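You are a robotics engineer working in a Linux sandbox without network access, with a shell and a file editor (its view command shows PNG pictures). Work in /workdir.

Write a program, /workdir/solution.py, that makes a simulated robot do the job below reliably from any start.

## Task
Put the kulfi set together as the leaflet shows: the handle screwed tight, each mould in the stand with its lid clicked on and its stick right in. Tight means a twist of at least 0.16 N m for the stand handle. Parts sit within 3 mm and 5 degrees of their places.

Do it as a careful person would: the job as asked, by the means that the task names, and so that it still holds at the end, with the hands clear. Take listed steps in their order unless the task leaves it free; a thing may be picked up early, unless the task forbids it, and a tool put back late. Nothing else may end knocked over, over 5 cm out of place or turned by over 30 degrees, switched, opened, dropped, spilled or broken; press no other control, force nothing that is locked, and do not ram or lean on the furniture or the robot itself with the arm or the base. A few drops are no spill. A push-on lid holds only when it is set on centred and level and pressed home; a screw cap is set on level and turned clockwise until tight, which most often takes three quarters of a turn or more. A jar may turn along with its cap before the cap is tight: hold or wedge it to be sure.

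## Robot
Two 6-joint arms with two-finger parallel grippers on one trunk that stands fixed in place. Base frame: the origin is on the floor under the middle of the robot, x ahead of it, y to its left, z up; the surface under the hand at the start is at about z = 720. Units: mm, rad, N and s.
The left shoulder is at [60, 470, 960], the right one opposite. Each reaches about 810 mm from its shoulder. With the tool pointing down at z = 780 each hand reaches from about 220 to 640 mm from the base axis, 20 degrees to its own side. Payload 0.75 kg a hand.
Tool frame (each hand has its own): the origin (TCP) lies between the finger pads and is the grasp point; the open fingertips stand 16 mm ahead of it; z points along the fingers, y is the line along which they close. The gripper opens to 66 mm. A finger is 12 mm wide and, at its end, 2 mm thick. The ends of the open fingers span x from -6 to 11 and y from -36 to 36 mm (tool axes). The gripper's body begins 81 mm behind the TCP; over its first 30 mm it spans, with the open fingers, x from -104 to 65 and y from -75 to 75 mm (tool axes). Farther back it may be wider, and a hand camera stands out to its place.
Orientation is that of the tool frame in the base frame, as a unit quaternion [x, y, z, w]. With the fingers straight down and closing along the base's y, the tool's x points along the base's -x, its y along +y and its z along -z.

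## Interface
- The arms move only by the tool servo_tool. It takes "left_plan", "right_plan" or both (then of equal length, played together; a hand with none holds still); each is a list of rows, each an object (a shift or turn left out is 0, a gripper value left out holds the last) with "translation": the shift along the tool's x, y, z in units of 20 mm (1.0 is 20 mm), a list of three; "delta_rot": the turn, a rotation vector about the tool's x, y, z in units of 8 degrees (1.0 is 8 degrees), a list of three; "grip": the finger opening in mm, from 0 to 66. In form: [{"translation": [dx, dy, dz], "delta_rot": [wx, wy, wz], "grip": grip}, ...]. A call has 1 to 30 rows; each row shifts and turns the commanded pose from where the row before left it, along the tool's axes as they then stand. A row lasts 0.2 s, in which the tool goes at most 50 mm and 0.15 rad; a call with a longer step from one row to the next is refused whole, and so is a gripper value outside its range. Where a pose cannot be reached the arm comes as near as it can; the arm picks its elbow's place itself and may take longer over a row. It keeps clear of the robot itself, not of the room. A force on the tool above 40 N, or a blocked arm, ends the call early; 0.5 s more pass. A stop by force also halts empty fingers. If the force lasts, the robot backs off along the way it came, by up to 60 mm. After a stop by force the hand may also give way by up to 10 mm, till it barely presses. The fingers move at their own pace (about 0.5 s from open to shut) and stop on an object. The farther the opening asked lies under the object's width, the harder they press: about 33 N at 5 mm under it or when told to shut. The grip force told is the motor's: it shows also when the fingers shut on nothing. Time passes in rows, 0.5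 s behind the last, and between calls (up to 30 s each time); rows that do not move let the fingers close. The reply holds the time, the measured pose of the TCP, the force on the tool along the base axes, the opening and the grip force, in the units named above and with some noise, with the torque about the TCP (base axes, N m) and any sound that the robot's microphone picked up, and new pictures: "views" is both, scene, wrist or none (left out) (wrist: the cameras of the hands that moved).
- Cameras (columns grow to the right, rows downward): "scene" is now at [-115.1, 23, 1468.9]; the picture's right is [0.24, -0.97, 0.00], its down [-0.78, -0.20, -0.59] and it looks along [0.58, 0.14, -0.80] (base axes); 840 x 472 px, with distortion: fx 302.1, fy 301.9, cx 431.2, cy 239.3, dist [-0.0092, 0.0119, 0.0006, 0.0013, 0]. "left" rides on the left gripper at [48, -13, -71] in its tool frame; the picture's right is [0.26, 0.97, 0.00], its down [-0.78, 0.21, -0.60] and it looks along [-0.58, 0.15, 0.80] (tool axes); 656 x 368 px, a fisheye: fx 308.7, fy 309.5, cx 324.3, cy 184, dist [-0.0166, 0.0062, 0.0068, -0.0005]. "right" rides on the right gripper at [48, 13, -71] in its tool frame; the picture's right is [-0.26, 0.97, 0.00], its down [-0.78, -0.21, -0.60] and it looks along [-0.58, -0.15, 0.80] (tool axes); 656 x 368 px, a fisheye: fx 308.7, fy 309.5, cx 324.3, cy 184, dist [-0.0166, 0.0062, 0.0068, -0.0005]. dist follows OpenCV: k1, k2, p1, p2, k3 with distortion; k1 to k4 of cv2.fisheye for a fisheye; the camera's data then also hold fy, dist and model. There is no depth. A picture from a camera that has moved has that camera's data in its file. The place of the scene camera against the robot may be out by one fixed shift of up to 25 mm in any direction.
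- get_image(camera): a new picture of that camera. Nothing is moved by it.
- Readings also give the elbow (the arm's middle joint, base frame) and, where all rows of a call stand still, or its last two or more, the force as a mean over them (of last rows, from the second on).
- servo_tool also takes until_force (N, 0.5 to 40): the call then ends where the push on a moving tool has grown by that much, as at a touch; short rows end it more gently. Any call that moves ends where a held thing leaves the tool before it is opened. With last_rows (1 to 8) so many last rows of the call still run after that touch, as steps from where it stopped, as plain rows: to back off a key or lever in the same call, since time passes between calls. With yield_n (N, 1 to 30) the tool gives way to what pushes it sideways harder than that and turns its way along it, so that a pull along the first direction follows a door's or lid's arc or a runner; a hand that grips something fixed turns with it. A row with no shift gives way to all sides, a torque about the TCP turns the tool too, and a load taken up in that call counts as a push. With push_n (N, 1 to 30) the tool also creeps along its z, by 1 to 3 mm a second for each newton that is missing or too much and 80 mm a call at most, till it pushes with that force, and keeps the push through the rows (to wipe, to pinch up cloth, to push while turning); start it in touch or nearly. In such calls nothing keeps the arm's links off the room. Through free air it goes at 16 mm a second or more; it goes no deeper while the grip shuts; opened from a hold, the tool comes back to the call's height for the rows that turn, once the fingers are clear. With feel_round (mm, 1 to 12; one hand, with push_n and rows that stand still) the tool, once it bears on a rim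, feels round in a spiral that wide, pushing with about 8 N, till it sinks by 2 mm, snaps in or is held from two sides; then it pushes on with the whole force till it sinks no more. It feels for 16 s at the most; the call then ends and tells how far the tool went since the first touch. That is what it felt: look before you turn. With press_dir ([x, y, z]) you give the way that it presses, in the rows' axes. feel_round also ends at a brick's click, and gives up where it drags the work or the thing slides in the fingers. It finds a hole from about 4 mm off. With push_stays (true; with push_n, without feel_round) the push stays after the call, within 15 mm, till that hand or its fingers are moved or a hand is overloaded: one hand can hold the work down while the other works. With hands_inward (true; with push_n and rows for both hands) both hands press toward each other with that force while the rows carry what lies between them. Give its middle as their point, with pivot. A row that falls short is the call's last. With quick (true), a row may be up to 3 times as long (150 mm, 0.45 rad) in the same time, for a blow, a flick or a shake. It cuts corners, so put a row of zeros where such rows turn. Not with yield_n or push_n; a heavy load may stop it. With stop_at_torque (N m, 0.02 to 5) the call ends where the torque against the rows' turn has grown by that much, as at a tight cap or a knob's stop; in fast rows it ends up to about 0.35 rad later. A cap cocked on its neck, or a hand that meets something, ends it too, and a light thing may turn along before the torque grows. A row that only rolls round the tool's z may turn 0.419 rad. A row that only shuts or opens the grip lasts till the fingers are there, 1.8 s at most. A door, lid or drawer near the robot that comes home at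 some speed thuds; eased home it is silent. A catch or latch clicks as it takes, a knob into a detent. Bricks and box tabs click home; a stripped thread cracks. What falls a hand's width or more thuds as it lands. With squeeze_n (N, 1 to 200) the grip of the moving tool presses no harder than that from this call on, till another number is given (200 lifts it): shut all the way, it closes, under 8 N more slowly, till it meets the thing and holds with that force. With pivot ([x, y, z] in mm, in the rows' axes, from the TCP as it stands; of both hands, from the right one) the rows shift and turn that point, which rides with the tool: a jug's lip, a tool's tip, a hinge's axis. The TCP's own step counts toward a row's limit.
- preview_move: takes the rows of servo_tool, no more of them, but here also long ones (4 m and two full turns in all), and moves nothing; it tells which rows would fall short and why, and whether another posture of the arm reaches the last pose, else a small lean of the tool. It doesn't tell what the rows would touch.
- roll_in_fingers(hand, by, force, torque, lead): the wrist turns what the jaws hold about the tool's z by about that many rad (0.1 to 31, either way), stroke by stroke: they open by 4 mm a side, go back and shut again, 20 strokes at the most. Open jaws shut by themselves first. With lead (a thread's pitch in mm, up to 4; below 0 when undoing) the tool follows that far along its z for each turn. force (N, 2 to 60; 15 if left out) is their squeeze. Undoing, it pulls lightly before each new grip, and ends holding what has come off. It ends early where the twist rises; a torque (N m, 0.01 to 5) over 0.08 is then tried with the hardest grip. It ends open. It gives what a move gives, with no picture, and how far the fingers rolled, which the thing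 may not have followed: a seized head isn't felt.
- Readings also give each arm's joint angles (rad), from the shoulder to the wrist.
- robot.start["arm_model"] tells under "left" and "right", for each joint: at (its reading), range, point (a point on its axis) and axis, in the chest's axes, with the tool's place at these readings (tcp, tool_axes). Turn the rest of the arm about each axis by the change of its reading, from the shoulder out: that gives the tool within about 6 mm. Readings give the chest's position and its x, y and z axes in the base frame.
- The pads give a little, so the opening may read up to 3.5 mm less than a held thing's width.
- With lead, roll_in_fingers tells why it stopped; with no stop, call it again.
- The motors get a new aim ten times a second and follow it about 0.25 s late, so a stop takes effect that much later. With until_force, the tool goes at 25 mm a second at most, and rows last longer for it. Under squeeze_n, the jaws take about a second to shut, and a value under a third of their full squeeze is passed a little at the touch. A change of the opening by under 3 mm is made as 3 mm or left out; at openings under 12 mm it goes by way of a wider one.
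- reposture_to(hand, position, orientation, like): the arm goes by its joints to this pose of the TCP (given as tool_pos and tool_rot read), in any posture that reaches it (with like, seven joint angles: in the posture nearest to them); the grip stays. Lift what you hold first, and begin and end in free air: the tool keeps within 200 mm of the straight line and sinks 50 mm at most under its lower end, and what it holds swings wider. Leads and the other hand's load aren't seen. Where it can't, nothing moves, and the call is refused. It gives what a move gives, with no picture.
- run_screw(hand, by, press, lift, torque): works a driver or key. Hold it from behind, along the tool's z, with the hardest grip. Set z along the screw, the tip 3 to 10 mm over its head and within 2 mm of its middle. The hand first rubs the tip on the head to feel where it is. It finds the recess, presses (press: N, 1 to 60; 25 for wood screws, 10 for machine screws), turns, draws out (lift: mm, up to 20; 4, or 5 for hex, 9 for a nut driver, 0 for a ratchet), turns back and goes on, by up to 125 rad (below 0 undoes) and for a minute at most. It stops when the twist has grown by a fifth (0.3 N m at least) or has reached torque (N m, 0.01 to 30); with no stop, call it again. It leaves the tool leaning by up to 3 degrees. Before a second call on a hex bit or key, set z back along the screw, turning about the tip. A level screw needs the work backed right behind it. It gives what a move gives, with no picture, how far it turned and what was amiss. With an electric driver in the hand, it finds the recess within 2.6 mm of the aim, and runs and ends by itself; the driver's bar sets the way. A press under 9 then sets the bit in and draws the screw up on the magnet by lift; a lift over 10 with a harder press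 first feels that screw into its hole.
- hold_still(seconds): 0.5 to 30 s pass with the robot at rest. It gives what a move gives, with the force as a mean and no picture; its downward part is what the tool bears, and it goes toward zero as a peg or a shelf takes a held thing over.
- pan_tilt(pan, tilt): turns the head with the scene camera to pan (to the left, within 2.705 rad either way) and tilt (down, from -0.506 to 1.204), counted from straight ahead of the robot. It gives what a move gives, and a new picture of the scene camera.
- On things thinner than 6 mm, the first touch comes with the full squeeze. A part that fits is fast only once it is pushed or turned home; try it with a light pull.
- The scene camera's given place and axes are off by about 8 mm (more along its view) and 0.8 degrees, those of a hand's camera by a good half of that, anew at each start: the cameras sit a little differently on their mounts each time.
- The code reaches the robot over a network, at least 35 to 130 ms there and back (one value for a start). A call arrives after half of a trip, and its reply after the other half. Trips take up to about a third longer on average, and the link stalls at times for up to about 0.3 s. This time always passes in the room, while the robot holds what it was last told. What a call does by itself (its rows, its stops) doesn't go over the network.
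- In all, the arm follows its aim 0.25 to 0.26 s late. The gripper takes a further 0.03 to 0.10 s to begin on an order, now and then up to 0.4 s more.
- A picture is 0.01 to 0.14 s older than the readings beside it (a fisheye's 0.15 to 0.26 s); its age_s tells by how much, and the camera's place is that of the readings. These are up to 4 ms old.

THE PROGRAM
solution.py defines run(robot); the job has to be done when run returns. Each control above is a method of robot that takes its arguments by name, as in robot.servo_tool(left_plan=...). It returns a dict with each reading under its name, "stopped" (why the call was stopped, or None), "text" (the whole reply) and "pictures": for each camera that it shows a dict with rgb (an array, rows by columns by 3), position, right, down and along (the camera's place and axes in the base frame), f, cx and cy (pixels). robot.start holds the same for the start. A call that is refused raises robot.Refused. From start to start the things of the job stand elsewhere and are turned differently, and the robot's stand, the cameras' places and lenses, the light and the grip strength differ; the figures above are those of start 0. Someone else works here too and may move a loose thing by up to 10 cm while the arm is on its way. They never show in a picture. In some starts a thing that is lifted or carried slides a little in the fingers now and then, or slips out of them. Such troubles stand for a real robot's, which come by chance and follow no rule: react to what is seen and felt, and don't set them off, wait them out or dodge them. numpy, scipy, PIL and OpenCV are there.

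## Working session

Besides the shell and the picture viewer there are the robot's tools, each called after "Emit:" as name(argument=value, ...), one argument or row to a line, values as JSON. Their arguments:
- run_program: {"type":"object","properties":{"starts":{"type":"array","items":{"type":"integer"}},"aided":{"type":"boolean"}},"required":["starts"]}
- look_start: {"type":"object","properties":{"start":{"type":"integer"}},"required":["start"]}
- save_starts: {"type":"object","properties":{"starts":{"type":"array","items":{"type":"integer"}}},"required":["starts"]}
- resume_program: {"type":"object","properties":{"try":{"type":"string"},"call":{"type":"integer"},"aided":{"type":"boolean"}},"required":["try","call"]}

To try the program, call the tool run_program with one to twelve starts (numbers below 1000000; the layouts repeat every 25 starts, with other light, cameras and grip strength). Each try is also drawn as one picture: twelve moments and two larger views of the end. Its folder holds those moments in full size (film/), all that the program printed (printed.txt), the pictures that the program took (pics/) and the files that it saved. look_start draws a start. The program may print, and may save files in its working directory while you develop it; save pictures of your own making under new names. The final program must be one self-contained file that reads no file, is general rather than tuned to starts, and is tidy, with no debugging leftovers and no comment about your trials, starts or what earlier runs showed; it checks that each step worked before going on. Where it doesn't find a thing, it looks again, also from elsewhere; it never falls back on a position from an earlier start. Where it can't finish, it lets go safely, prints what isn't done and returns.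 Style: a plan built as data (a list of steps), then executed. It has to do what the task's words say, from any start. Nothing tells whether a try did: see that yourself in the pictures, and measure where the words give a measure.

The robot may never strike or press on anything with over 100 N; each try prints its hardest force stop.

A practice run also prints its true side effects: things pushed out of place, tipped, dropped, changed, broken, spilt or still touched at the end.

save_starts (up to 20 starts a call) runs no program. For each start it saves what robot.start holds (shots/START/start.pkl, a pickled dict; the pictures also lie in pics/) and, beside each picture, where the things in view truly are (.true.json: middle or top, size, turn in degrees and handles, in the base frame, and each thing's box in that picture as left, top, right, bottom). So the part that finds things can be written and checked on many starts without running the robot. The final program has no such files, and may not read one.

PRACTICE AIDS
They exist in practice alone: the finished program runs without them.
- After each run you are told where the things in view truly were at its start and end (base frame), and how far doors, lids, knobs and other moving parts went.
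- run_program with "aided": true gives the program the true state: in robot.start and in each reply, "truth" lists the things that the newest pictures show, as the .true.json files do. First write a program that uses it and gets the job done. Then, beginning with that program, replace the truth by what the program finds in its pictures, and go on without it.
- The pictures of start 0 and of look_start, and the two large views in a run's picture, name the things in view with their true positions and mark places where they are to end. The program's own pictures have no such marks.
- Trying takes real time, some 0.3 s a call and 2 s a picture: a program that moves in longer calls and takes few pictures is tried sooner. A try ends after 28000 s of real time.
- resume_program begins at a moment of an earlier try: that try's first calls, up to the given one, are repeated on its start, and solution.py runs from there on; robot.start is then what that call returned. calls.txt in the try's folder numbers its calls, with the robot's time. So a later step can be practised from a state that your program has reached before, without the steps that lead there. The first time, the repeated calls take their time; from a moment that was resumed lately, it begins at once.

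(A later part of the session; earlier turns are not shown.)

Emit:
run_program(
  starts=[94,113,99,101,88,48],
  aided=true,
)

```text
start 94: the program ran to its end; ended at 1490 s after 778 calls; force stops 4, the hardest at 40 N; side effects: none; picture: runs/039_start94/film.png
truly, at the start (base frame, mm): kulfi stand middle [589.0, 35.0, 754.0], turned 130.0 degrees; kulfi mould middle [418.0, 38.0, 765.0], turned -121.0 degrees; kulfi stick middle [570.0, -135.0, 785.0], turned -96.0 degrees; kulfi mould middle [404.0, 305.0, 765.0], turned 108.0 degrees; kulfi stick middle [565.0, -184.0, 785.0], turned -96.0 degrees; kulfi mould middle [562.0, 210.0, 765.0], turned -150.0 degrees; kulfi stick middle [559.0, -234.0, 785.0], turned -96.0 degrees; kulfi mould middle [430.0, 214.0, 765.0], turned 17.0 degrees; kulfi stick middle [552.0, -282.0, 785.0], turned -96.0 degrees; mould lid middle [385.0, -63.0, 731.0], turned -65.0 degrees; mould lid middle [370.0, -147.0, 731.0], turned -87.0 degrees; mould lid middle [466.0, -132.0, 731.0], turned -74.0 degrees; mould lid middle [426.0, -235.0, 731.0], turned -121.0 degrees; stand handle middle [497.0, 240.0, 785.0], turned -91.0 degrees
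truly, at the end (base frame, mm): kulfi stand middle [364.0, 8.0, 754.0], turned -109.0 degrees; kulfi mould middle [330.0, 75.0, 796.0], turned -174.0 degrees; kulfi stick middle [570.0, -135.0, 785.0], turned -96.0 degrees; kulfi mould middle [417.0, 35.0, 773.0], turned -5.0 degrees; kulfi stick middle [565.0, -184.0, 785.0], turned -96.0 degrees; kulfi mould middle [390.0, -46.0, 773.0], turned 5.0 degrees; kulfi stick middle [559.0, -234.0, 785.0], turned -96.0 degrees; kulfi mould middle [311.0, -19.0, 773.0], turned 108.0 degrees; kulfi stick middle [552.0, -282.0, 785.0], turned -96.0 degrees; mould lid middle [417.0, 35.0, 818.0], turned -150.0 degrees; mould lid middle [370.0, -147.0, 731.0], turned -87.0 degrees; mould lid middle [316.0, 98.0, 833.0], turned -114.0 degrees; mould lid middle [426.0, -235.0, 731.0], turned -121.0 degrees; stand handle middle [364.0, 8.0, 839.0], turned 50.0 degrees
TROUBLE 61 t 107.1 set the handle on the stand: stopped in row 4 (left hand): the force on the tool passed its limit at 40 N (the 
TROUBLE 79 t 129.2 set the handle on the stand: stopped in row 4 (left hand): the force on the tool passed its limit at 40 N (the 
TROUBLE 96 t 150.0 set the handle on the stand: stopped in row 4 (left hand): the force on the tool passed its limit at 40 N (the 
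TROUBLE 113 t 171.4 set the handle on the stand: stopped in row 5 (left hand): the force on the tool passed its limit at 40 N (the
TROUBLE 502 t 831.5 click lid 3 on: the mould does not sit in its place
TROUBLE 506 t 840.8 put mould 4 in the stand: the lid does not sit in its place
TROUBLE 559 t 931.2 click lid 2 on: stopped in row 6 (left hand): the held thing left the tool; the commanded pose is now the meas

start 113: the program ran to its end; ended at 1768 s after 935 calls; force stops 0; side effects: none; picture: runs/039_start113/film.png
truly, at the start (base frame, mm): kulfi stand middle [511.0, -18.0, 754.0], turned -149.0 degrees; kulfi mould middle [292.0, 57.0, 765.0], turned -65.0 degrees; kulfi stick middle [522.0, -212.0, 785.0], turned -82.0 degrees; kulfi mould middle [309.0, 370.0, 765.0], turned 164.0 degrees; kulfi stick middle [528.0, -262.0, 785.0], turned -82.0 degrees; kulfi mould middle [491.0, 178.0, 765.0], turned -148.0 degrees; kulfi stick middle [535.0, -311.0, 785.0], turned -82.0 degrees; kulfi mould middle [414.0, 131.0, 765.0], turned 12.0 degrees; kulfi stick middle [540.0, -360.0, 785.0], turned -82.0 degrees; mould lid middle [338.0, -110.0, 731.0], turned -106.0 degrees; mould lid middle [313.0, -184.0, 731.0], turned -86.0 degrees; mould lid middle [419.0, -166.0, 731.0], turned -77.0 degrees; mould lid middle [403.0, -254.0, 731.0], turned -77.0 degrees; stand handle middle [566.0, 209.0, 785.0], turned -56.0 degrees
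truly, at the end (base frame, mm): kulfi stand middle [321.0, 2.0, 754.0], turned 50.0 degrees; kulfi mould middle [351.0, 58.0, 794.0], turned -94.0 degrees; kulfi stick middle [312.0, 61.0, 794.0], turned 83.0 degrees; kulfi mould middle [263.0, -4.0, 773.0], turned 19.0 degrees; kulfi stick middle [366.0, 3.0, 812.0], turned -1.0 degrees; kulfi mould middle [379.0, 7.0, 776.0], turned 81.0 degrees; kulfi stick middle [535.0, -311.0, 785.0], turned -82.0 degrees; kulfi mould middle [328.0, -58.0, 776.0], turned -158.0 degrees; kulfi stick middle [540.0, -360.0, 785.0], turned -82.0 degrees; mould lid middle [263.0, -4.0, 818.0], turned -131.0 degrees; mould lid middle [364.0, 3.0, 819.0], turned 15.0 degrees; mould lid middle [341.0, -62.0, 819.0], turned -29.0 degrees; mould lid middle [306.0, 61.0, 792.0], turned 79.0 degrees; stand handle middle [321.0, 2.0, 839.0], turned 156.0 degrees; stick block middle [531.0, -285.0, 740.0], turned -82.0 degrees
TROUBLE 408 t 700.5 click lid 3 on: the lid does not sit in its place
TROUBLE 619 t 1025.0 put stick 3 in: the lid does not sit in its place
TROUBLE 620 t 1025.0 click lid 4 on: the lid does not sit in its place
TROUBLE 623 t 1033.9 click lid 3 on: the lid does not sit in its place
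TROUBLE 625 t 1041.3 click lid 2 on: the lid does not sit in its place
TROUBLE 670 t 1118.0 click lid 2 on: stopped in row 6 (right hand): the held thing left the tool; the commanded pose is now the me
TROUBLE 752 t 1298.2 click lid 3 on: the lid is not where it was left

start 99: the program ran to its end; ended at 1383 s after 748 calls; force stops 2, the hardest at 41 N; side effects: none; picture: runs/039_start99/film.png
truly, at the start (base frame, mm): kulfi stand middle [540.0, -8.0, 754.0], turned -117.0 degrees; kulfi mould middle [511.0, 235.0, 765.0], turned -47.0 degrees; kulfi stick middle [582.0, -221.0, 785.0], turned -147.0 degrees; kulfi mould middle [516.0, 311.0, 765.0], turned 136.0 degrees; kulfi stick middle [540.0, -248.0, 785.0], turned -147.0 degrees; kulfi mould middle [566.0, 131.0, 765.0], turned 65.0 degrees; kulfi stick middle [498.0, -275.0, 785.0], turned -147.0 degrees; kulfi mould middle [679.0, 233.0, 765.0], turned -83.0 degrees; kulfi stick middle [455.0, -300.0, 785.0], turned -147.0 degrees; mould lid middle [413.0, 40.0, 731.0], turned -155.0 degrees; mould lid middle [311.0, -111.0, 731.0], turned -123.0 degrees; mould lid middle [427.0, -97.0, 731.0], turned -95.0 degrees; mould lid middle [399.0, -178.0, 731.0], turned -135.0 degrees; stand handle middle [700.0, 111.0, 785.0], turned -146.0 degrees; stick block middle [520.0, -261.0, 740.0], turned -147.0 degrees
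truly, at the end (base frame, mm): kulfi stand middle [342.0, 6.0, 754.0], turned 148.0 degrees; kulfi mould middle [328.0, 64.0, 773.0], turned -92.0 degrees; kulfi stick middle [582.0, -221.0, 785.0], turned -147.0 degrees; kulfi mould middle [355.0, -52.0, 773.0], turned -44.0 degrees; kulfi stick middle [540.0, -248.0, 785.0], turned -147.0 degrees; kulfi mould middle [448.0, 197.0, 739.0], turned -101.0 degrees; kulfi stick middle [498.0, -275.0, 785.0], turned -147.0 degrees; kulfi mould middle [284.0, -7.0, 773.0], turned -123.0 degrees; kulfi stick middle [455.0, -300.0, 785.0], turned -147.0 degrees; mould lid middle [328.0, 64.0, 818.0], turned -166.0 degrees; mould lid middle [492.0, 194.0, 746.0], turned 101.0 degrees; mould lid middle [284.0, -7.0, 818.0], turned -104.0 degrees; mould lid middle [399.0, -178.0, 731.0], turned -135.0 degrees; stand handle middle [342.0, 6.0, 839.0], turned 45.0 degrees; stick block middle [520.0, -261.0, 740.0], turned -147.0 degrees
TROUBLE 63 t 111.9 set the handle on the stand: stopped in row 7 (right hand): the force on the tool passed its limit at 40 N (the
TROUBLE 468 t 782.3 click lid 4 on: the mould does not sit in its place
TROUBLE 469 t 782.3 put mould 4 in the stand: the lid does not sit in its place
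TROUBLE 471 t 790.3 put mould 4 in the stand: the lid does not sit in its place
TROUBLE 564 t 930.6 click lid 3 on: stopped in row 4 (left hand): the held thing left the tool; the commanded pose is now the meas
TROUBLE 614 t 1057.7 find all the parts: a lid cannot be found
TROUBLE 658 t 1165.9 find all the parts: a lid cannot be found

start 101: the program ran to its end; ended at 1833 s after 937 calls; force stops 0; side effects: none; picture: runs/039_start101/film.png
truly, at the start (base frame, mm): kulfi stand middle [402.0, 41.0, 754.0], turned -175.0 degrees; kulfi mould middle [354.0, 186.0, 765.0], turned 106.0 degrees; kulfi stick middle [561.0, -151.0, 785.0], turned -111.0 degrees; kulfi mould middle [314.0, 305.0, 765.0], turned -104.0 degrees; kulfi stick middle [543.0, -197.0, 785.0], turned -111.0 degrees; kulfi mould middle [431.0, 241.0, 765.0], turned 71.0 degrees; kulfi stick middle [525.0, -244.0, 785.0], turned -111.0 degrees; kulfi mould middle [376.0, 416.0, 765.0], turned 6.0 degrees; kulfi stick middle [506.0, -289.0, 785.0], turned -111.0 degrees; mould lid middle [256.0, -12.0, 731.0], turned -103.0 degrees; mould lid middle [279.0, -214.0, 731.0], turned -114.0 degrees; mould lid middle [313.0, -126.0, 731.0], turned -82.0 degrees; mould lid middle [401.0, -116.0, 731.0], turned -101.0 degrees; stand handle middle [503.0, 202.0, 785.0], turned -110.0 degrees; stick block middle [535.0, -219.0, 740.0], turned -111.0 degrees
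truly, at the end (base frame, mm): kulfi stand middle [339.0, 8.0, 754.0], turned 67.0 degrees; kulfi mould middle [359.0, -48.0, 776.0], turned -113.0 degrees; kulfi stick middle [561.0, -151.0, 785.0], turned -111.0 degrees; kulfi mould middle [282.0, -13.0, 776.0], turned -23.0 degrees; kulfi stick middle [460.0, 178.0, 747.0], turned 30.0 degrees; kulfi mould middle [483.0, 122.0, 739.0], turned 53.0 degrees; kulfi stick middle [525.0, -244.0, 785.0], turned -111.0 degrees; kulfi stick middle [302.0, 64.0, 812.0], turned 55.0 degrees; mould lid middle [467.0, 163.0, 746.0], turned 16.0 degrees; mould lid middle [300.0, 64.0, 819.0], turned 75.0 degrees; mould lid middle [347.0, -57.0, 819.0], turned -46.0 degrees; mould lid middle [276.0, -7.0, 821.0], turned -164.0 degrees; stand handle middle [339.0, 8.0, 839.0], turned 114.0 degrees
TROUBLE 381 t 656.2 click lid 3 on: the mould does not sit in its place
TROUBLE 385 t 667.9 put mould 4 in the stand: the lid does not sit in its place
TROUBLE 432 t 744.4 click lid 2 on: stopped in row 6 (left hand): the held thing left the tool; the commanded pose is now the meas
TROUBLE 549 t 959.8 click lid 4 on: the lid does not sit in its place
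TROUBLE 566 t 983.5 click lid 3 on: stopped in row 6 (right hand): the held thing left the tool; the commanded pose is now the mea
TROUBLE 751 t 1330.7 put stick 3 in: the lid does not sit in its place
TROUBLE 755 t 1338.6 click lid 4 on: the lid is not where it was left

start 88: the program ran to its end; ended at 1655 s after 996 calls; force stops 9, the hardest at 49 N; side effects: none; picture: runs/039_start88/film.png
truly, at the start (base frame, mm): kulfi stand middle [511.0, -18.0, 754.0], turned -149.0 degrees; kulfi mould middle [292.0, 57.0, 765.0], turned -65.0 degrees; kulfi stick middle [522.0, -212.0, 785.0], turned -82.0 degrees; kulfi mould middle [309.0, 370.0, 765.0], turned 164.0 degrees; kulfi stick middle [528.0, -262.0, 785.0], turned -82.0 degrees; kulfi mould middle [491.0, 177.0, 765.0], turned -148.0 degrees; kulfi stick middle [535.0, -311.0, 785.0], turned -82.0 degrees; kulfi mould middle [415.0, 131.0, 765.0], turned 12.0 degrees; kulfi stick middle [540.0, -360.0, 785.0], turned -82.0 degrees; mould lid middle [338.0, -110.0, 731.0], turned -106.0 degrees; mould lid middle [313.0, -184.0, 731.0], turned -86.0 degrees; mould lid middle [418.0, -166.0, 731.0], turned -77.0 degrees; mould lid middle [403.0, -254.0, 731.0], turned -77.0 degrees; stand handle middle [566.0, 209.0, 785.0], turned -56.0 degrees; stick block middle [531.0, -285.0, 740.0], turned -82.0 degrees
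truly, at the end (base frame, mm): kulfi stand middle [318.0, -3.0, 754.0], turned 174.0 degrees; kulfi mould middle [354.0, -48.0, 776.0], turned 52.0 degrees; kulfi stick middle [495.0, 45.0, 726.0], turned -150.0 degrees; kulfi mould middle [363.0, 35.0, 776.0], turned -68.0 degrees; kulfi stick middle [356.0, 45.0, 812.0], turned 106.0 degrees; kulfi mould middle [264.0, 120.0, 739.0], turned 97.0 degrees; kulfi stick middle [535.0, -311.0, 785.0], turned -82.0 degrees; kulfi mould middle [272.0, -41.0, 773.0], turned 83.0 degrees; kulfi stick middle [540.0, -360.0, 785.0], turned -82.0 degrees; mould lid middle [272.0, -41.0, 818.0], turned -81.0 degrees; mould lid middle [355.0, 47.0, 819.0], turned -102.0 degrees; mould lid middle [349.0, -35.0, 819.0], turned -88.0 degrees; mould lid middle [249.0, 162.0, 746.0], turned 25.0 degrees; stand handle middle [318.0, -3.0, 839.0], turned -74.0 degrees; stick block middle [531.0, -285.0, 740.0], turned -82.0 degrees
TROUBLE 61 t 117.2 set the handle on the stand: stopped in row 6 (right hand): the force on the tool passed its limit at 40 N (the
TROUBLE 443 t 745.0 click lid 3 on: the mould does not sit in its place
TROUBLE 451 t 765.0 put mould 4 in the stand: the lid does not sit in its place
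TROUBLE 457 t 777.3 put mould 4 in the stand: the lid does not sit in its place
TROUBLE 506 t 851.5 click lid 1 on: the lid has swung in the fingers
TROUBLE 537 t 898.0 click lid 2 on: the lid did not come between the fingers
TROUBLE 619 t 1078.0 click lid 3 on: the lid does not go in

start 48: the program ran to its end; ended at 1228 s after 661 calls; force stops 0; side effects: ku mould2 on the floor; ku lid2 on the floor; picture: runs/039_start48/film.png
truly, at the start (base frame, mm): kulfi stand middle [467.0, 16.0, 754.0], turned -20.0 degrees; kulfi mould middle [391.0, 219.0, 765.0], turned -90.0 degrees; kulfi stick middle [502.0, -206.0, 785.0], turned -74.0 degrees; kulfi mould middle [340.0, 344.0, 765.0], turned -87.0 degrees; kulfi stick middle [516.0, -254.0, 785.0], turned -74.0 degrees; kulfi mould middle [528.0, 205.0, 765.0], turned 72.0 degrees; kulfi stick middle [530.0, -302.0, 785.0], turned -74.0 degrees; kulfi mould middle [506.0, 319.0, 765.0], turned 147.0 degrees; kulfi stick middle [542.0, -350.0, 785.0], turned -74.0 degrees; mould lid middle [321.0, -39.0, 731.0], turned -63.0 degrees; mould lid middle [278.0, -240.0, 731.0], turned -71.0 degrees; mould lid middle [416.0, -138.0, 731.0], turned -108.0 degrees; mould lid middle [309.0, -141.0, 731.0], turned -96.0 degrees; stand handle middle [622.0, 193.0, 785.0], turned -127.0 degrees; stick block middle [522.0, -277.0, 740.0], turned -74.0 degrees; leaflet middle [755.0, -82.0, 853.0], turned -104.0 degrees
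truly, at the end (base frame, mm): kulfi stand middle [318.0, 13.0, 754.0], turned -127.0 degrees; kulfi mould middle [259.0, 6.0, 773.0], turned 48.0 degrees; kulfi stick middle [502.0, -206.0, 785.0], turned -74.0 degrees; kulfi mould middle [327.0, -45.0, 773.0], turned 111.0 degrees; kulfi stick middle [516.0, -254.0, 785.0], turned -74.0 degrees; kulfi stick middle [530.0, -302.0, 785.0], turned -74.0 degrees; kulfi mould middle [377.0, 22.0, 773.0], turned -7.0 degrees; kulfi stick middle [542.0, -350.0, 785.0], turned -74.0 degrees; mould lid middle [377.0, 22.0, 818.0], turned 92.0 degrees; mould lid middle [278.0, -240.0, 731.0], turned -71.0 degrees; mould lid middle [309.0, -141.0, 731.0], turned -96.0 degrees; stand handle middle [318.0, 13.0, 839.0], turned 101.0 degrees; stick block middle [522.0, -277.0, 740.0], turned -74.0 degrees
TROUBLE 345 t 591.0 click lid 2 on: the lid does not go in
TROUBLE 407 t 690.7 click lid 3 on: the mould does not sit in its place
TROUBLE 409 t 690.7 put mould 4 in the stand: the lid does not sit in its place
TROUBLE 459 t 767.2 click lid 2 on: stopped in row 7 (left hand): the held thing left the tool; the commanded pose is now the meas
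TROUBLE 514 t 897.8 find all the parts: a lid cannot be found
TROUBLE 562 t 1002.1 find all the parts: a lid cannot be found
TROUBLE 610 t 1108.2 find all the parts: a lid cannot be found
```

```bash
cd /workdir
for s in 94 48 101; do grep -v "stops so far\|CHECKP" runs/039_start$s/log.txt | grep -B22 -A4 -m1 "TROUBLE.*left the tool" | cut -c1-200; echo; done
```

```text
  look 531 left stand n407 s0.64-0.00 x3; mould n63 s0.58-0.00 x1 | mould!!,n47,s0.20-0.00,x11
    miss [-0.4 -0.3 -2.6]
    miss [0.5 0.6 1. ]
    lower -1.5 [-0.37 -0.12 -1.43] [0.5 1.8 4.6]
    lower -4 [-0.05 -0.02 -3.95] [1.4 1.4 3.8]
    lower -8 [ 0.38  0.2  -7.83] [-0.1  1.2  2.9]
    lower -14 [  1.09   0.46 -12.76] [-1.1 -2.6  2.2]
    lower -23 [ -0.96  -0.95 -24.3 ] [2.2 1.  3. ]
    lower -36 [ -0.54  -0.13 -35.74] [0.4 1.2 3.8]
    lower -45.8 [ -0.47   0.34 -45.19] [1.8 0.3 5.4]
  look 542 right stand n281 s0.72-0.05 x3; mould n109 s0.81-0.10 x1 | 
  look 543 left stand n350 s0.66-0.00 x3; mould n112 s0.40-0.04 x1 | mould!!,n36,s0.13-0.00,x4
   ('TRUE', [390.0, -46.0, 773.0], 5.0, 0, [728.0, 818.0], 'est', [389.9, -46.3, 772.1], 0.3)
FITTED mould 1 [ 0.08  0.56 -0.09] [ 0.   -0.01] t 903.2
CHOOSE lid left lean 0 pick 1.9 all 1.9
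  look 546 left stand n198 s0.67-0.05 x6; lid n131 s0.82-0.00 x4 | mould!!,n37,s0.12-0.09,x5
  look 548 left stand n205 s0.69-0.03 x4; lid n125 s0.76-0.00 x6 | mould!!,n31,s0.20-0.13,x11
  look 550 left stand n202 s0.67-0.03 x7; lid n112 s0.65-0.04 x4 | mould!!,n42,s0.16-0.11,x4
    miss [-0.2 -1.  -2.4]
    miss [-0.6 -0.9  0.3]
    miss [ 0.5 -0.1  1.3]
  look 556 left stand n248 s0.67-0.03 x4; lid n92 s0.59-0.10 x1 | mould!!,n39,s0.23-0.11,x7
TROUBLE 559 t 931.2 click lid 2 on: stopped in row 6 (left hand): the held thing left the tool; the commanded pose is now the measured one
the lid has slipped out of the fingers
  spot lid 3 ('TRUE', [417.0, 35.0, 818.0], -150.0, 0, [807.0, 829.0], 'est', [394.0, 116.0, 730.6], 0.1)
  look 568 left stand n373 s0.65-0.04 x7 | mould!!,n75,s0.07-0.05,x5 lid!!,n110,s0.08-0.09,x3
  look 570 left stand n231 s0.65-0.05 x10; lid!! n142 s0.04-0.09 x1; lid!! n142 s0.06-0.09 x4; lid!! n141 s0.07-0.11 x4 | mould!!,n49,s0.25-0.07,x4

  look 433 left stand n423 s0.64-0.00 x2; mould n74 s0.52-0.00 x1 | mould!!,n49,s0.25-0.00,x6
    miss [-0.7 -1.3 -3.8]
    miss [0.3 0.2 1. ]
    lower -1.5 [-0.64 -0.65 -2.3 ] [-5.2 -6.5  2. ]
    lower -4 [ 0.63  0.87 -3.14] [-6.5 -7.3  1.4]
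    lower -8 [ 0.72 -1.86 -9.18] [1.8 1.6 3. ]
    lower -14 [  1.09  -0.32 -15.36] [2.2 0.3 3.3]
    lower -23 [ -0.73  -0.89 -25.28] [1.1 2.3 2. ]
    lower -36 [  0.9   -0.72 -35.16] [0.6 1.1 4.3]
    lower -45.8 [  0.79   0.54 -44.69] [1.1 0.6 4.7]
  look 444 right stand n307 s0.74-0.05 x1; mould n108 s0.83-0.10 x1 | mould!!,n49,s0.22-0.08,x4
  look 445 left stand n394 s0.66-0.00 x2; mould n111 s0.45-0.04 x1 | mould!!,n48,s0.23-0.00,x5
   ('TRUE', [327.0, -45.0, 773.0], 111.0, 0, [728.0, 818.0], 'est', [331.4, -50.3, 772.7], 0.2)
FITTED mould 0 [-0.68 -0.08  0.31] [-0. -0.] t 743.9
CHOOSE lid left lean 0 pick 1.0 all 1.0
  look 448 left stand n178 s0.67-0.05 x4; lid n134 s0.76-0.00 x5 | mould!!,n44,s0.12-0.10,x1
  look 450 left stand n153 s0.68-0.04 x7; lid n135 s0.73-0.00 x7 | mould!!,n31,s0.16-0.13,x10
  look 452 left stand n136 s0.67-0.04 x5; lid n115 s0.63-0.04 x2 | mould!!,n22,s0.13-0.16,x4
    miss [-0.2 -1.1 -2.5]
    miss [ 0.8 -0.3  0.4]
  look 456 left stand n204 s0.66-0.03 x7; lid n99 s0.60-0.11 x1 | mould!!,n24,s0.20-0.14,x7
  EXTRA 458 {'heard': 'thud, thud', 'stopped in row 7 (left hand)': 'the held thing left the tool; the commanded pose is now the measured one'}
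TROUBLE 459 t 767.2 click lid 2 on: stopped in row 7 (left hand): the held thing left the tool; the commanded pose is now the measured one
the lid has slipped out of the fingers
  look 468 left stand n415 s0.66-0.03 x9 | mould!!,n114,s0.11-0.00,x2
  look 505 right stand n332 s0.69-0.04 x8; lid!! n141 s0.10-0.06 x4; lid!! n141 s0.13-0.10 x3; lid!! n127 s0.14-0.12 x2 | mould!!,n58,s0.16-0.00,x7
  look 507 right stand n345 s0.71-0.04 x3; lid!! n142 s0.11-0.07 x4; lid!! n133 s0.15-0.10 x4; lid!! n141 s0.23-0.11 x14 | mould!!,n55,s0.05-0.00,x1

  look 406 left stand n386 s0.70-0.00 x5; mould n62 s0.50-0.00 x2 | 
    miss [-0.9  0.9 -2.1]
    miss [-0.4 -0.1 -0.2]
    lower -1.5 [-0.3   0.07 -1.26] [0.6 0.7 3.7]
    lower -4 [-1.51 -0.1  -5.4 ] [-2.  -0.9  3.8]
    lower -8 [-0.82  0.15 -7.95] [-1.3 -2.1  2.7]
    lower -14 [ -1.11   1.13 -13.74] [-2.5 -0.8  3.3]
    lower -23 [  0.64  -0.15 -23.15] [0.1 1.9 3.5]
    lower -36 [ -0.47  -0.29 -35.62] [0.6 0.9 3.3]
    lower -45.8 [  0.33   0.81 -44.96] [0.4 0.5 5.5]
  look 417 right stand n333 s0.67-0.05 x4; mould n110 s0.77-0.10 x1 | 
  look 418 left mould n114 s0.53-0.04 x2 | 
   ('TRUE', [333.0, -137.0, 773.0], -62.0, 0, [728.0, 818.0], 'est', [327.2, -140.7, 772.7], 0.3)
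FITTED mould 1 [-0.14 -0.07  0.24] [ 0. -0.] t 721.8
CHOOSE lid left lean 35 pick 1.1 all 1.3
  look 422 left stand n134 s0.67-0.06 x7; lid n132 s0.86-0.04 x2 | mould!!,n47,s0.04-0.10,x2
  look 424 left lid n132 s0.80-0.06 x1 | mould!!,n47,s0.06-0.10,x6
  look 426 left stand n124 s0.63-0.05 x13; lid n108 s0.72-0.05 x2 | mould!!,n51,s0.13-0.11,x4
    miss [ 1.5 -0.  -2.3]
    miss [-0.   0.6 -0. ]
  look 430 left lid n104 s0.67-0.10 x2 | mould!!,n56,s0.04-0.10,x4
  EXTRA 431 {'stopped in row 6 (left hand)': 'the held thing left the tool; the commanded pose is now the measured one'}
TROUBLE 432 t 744.4 click lid 2 on: stopped in row 6 (left hand): the held thing left the tool; the commanded pose is now the measured one
the lid has slipped out of the fingers
  look 441 right stand n324 s0.63-0.04 x6 | mould!!,n107,s0.09-0.00,x2
  look 476 right stand n416 s0.66-0.03 x7; lid!! n141 s0.12-0.07 x1; lid!! n135 s0.15-0.10 x6; lid!! n100 s0.16-0.14 x7 | mould!!,n73,s0.22-0.00,x4
  look 478 right stand n267 s0.63-0.04 x9; lid!! n142 s0.05-0.06 x1; lid!! n143 s0.11-0.10 x4; lid!! n25 s0.25-0.27 x34 | 
```

```bash
cd /workdir && wc -l src/*.py && ls
```

```text
   192 src/arm.py
   130 src/arm_old.py
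    54 src/cam.py
   188 src/carry.py
    64 src/dev.py
    38 src/exp0.py
    29 src/exp1.py
    12 src/exp10.py
    19 src/exp11.py
     9 src/exp12.py
    16 src/exp13.py
    10 src/exp14.py
     8 src/exp15.py
     7 src/exp16.py
     7 src/exp17.py
    48 src/exp2.py
    96 src/exp3.py
    43 src/exp4.py
    32 src/exp5.py
    22 src/exp6.py
    25 src/exp7.py
    14 src/exp8.py
    13 src/exp9.py
   115 src/eyes.py
   234 src/fit.py
   385 src/job.py
   421 src/job_old.py
   156 src/kin.py
   230 src/moves.py
    60 src/parts.py
   166 src/room.py
    78 src/shapes.py
   137 src/spot.py
   104 src/survey.py
   142 src/world.py
  3304 total
__pycache__
build.sh
cal0.pkl
ck.py
clean.sh
crop.py
dry.py
dv.py
e1.py
e2.py
e3.py
e4.py
e5.py
e6.py
e7.py
e8.py
e9.py
fd.py
fits.pkl
geo.py
log.txt
ly.py
mk.sh
mont.py
parts_param.py
pics
runs
shots
solution.py
solution_032.py
solution_037.py
src
src_ctx3
src_ctx5
src_ctx7
src_ctx8a
src_ctx8b
src_ctx9a
start0
sub.py
t10.py
t11.py
t12.py
t13.py
t14.py
t15.py
t16.py
t17.py
t18.py
t19.py
t2.py
t20.py
t21.py
t22.py
t23.py
t24.py
t25.py
t26.py
t27.py
t28.py
t29.py
t3.py
t30.py
t31.py
t32.py
t33.py
t34.py
t35.py
t36.py
t37.py
t38.py
t39.py
t4.py
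t40.py
t41.py
t42.py
t43.py
t44.py
t45.py
t46.py
t47.py
t48.py
t49.py
t5.py
t50.py
t51.py
t52.py
t53.py
t54.py
t6.py
t7.py
t8.py
t9.py
t_cal.py
t_fing.py
t_stand.py
unused.py
v
views6.pkl
```

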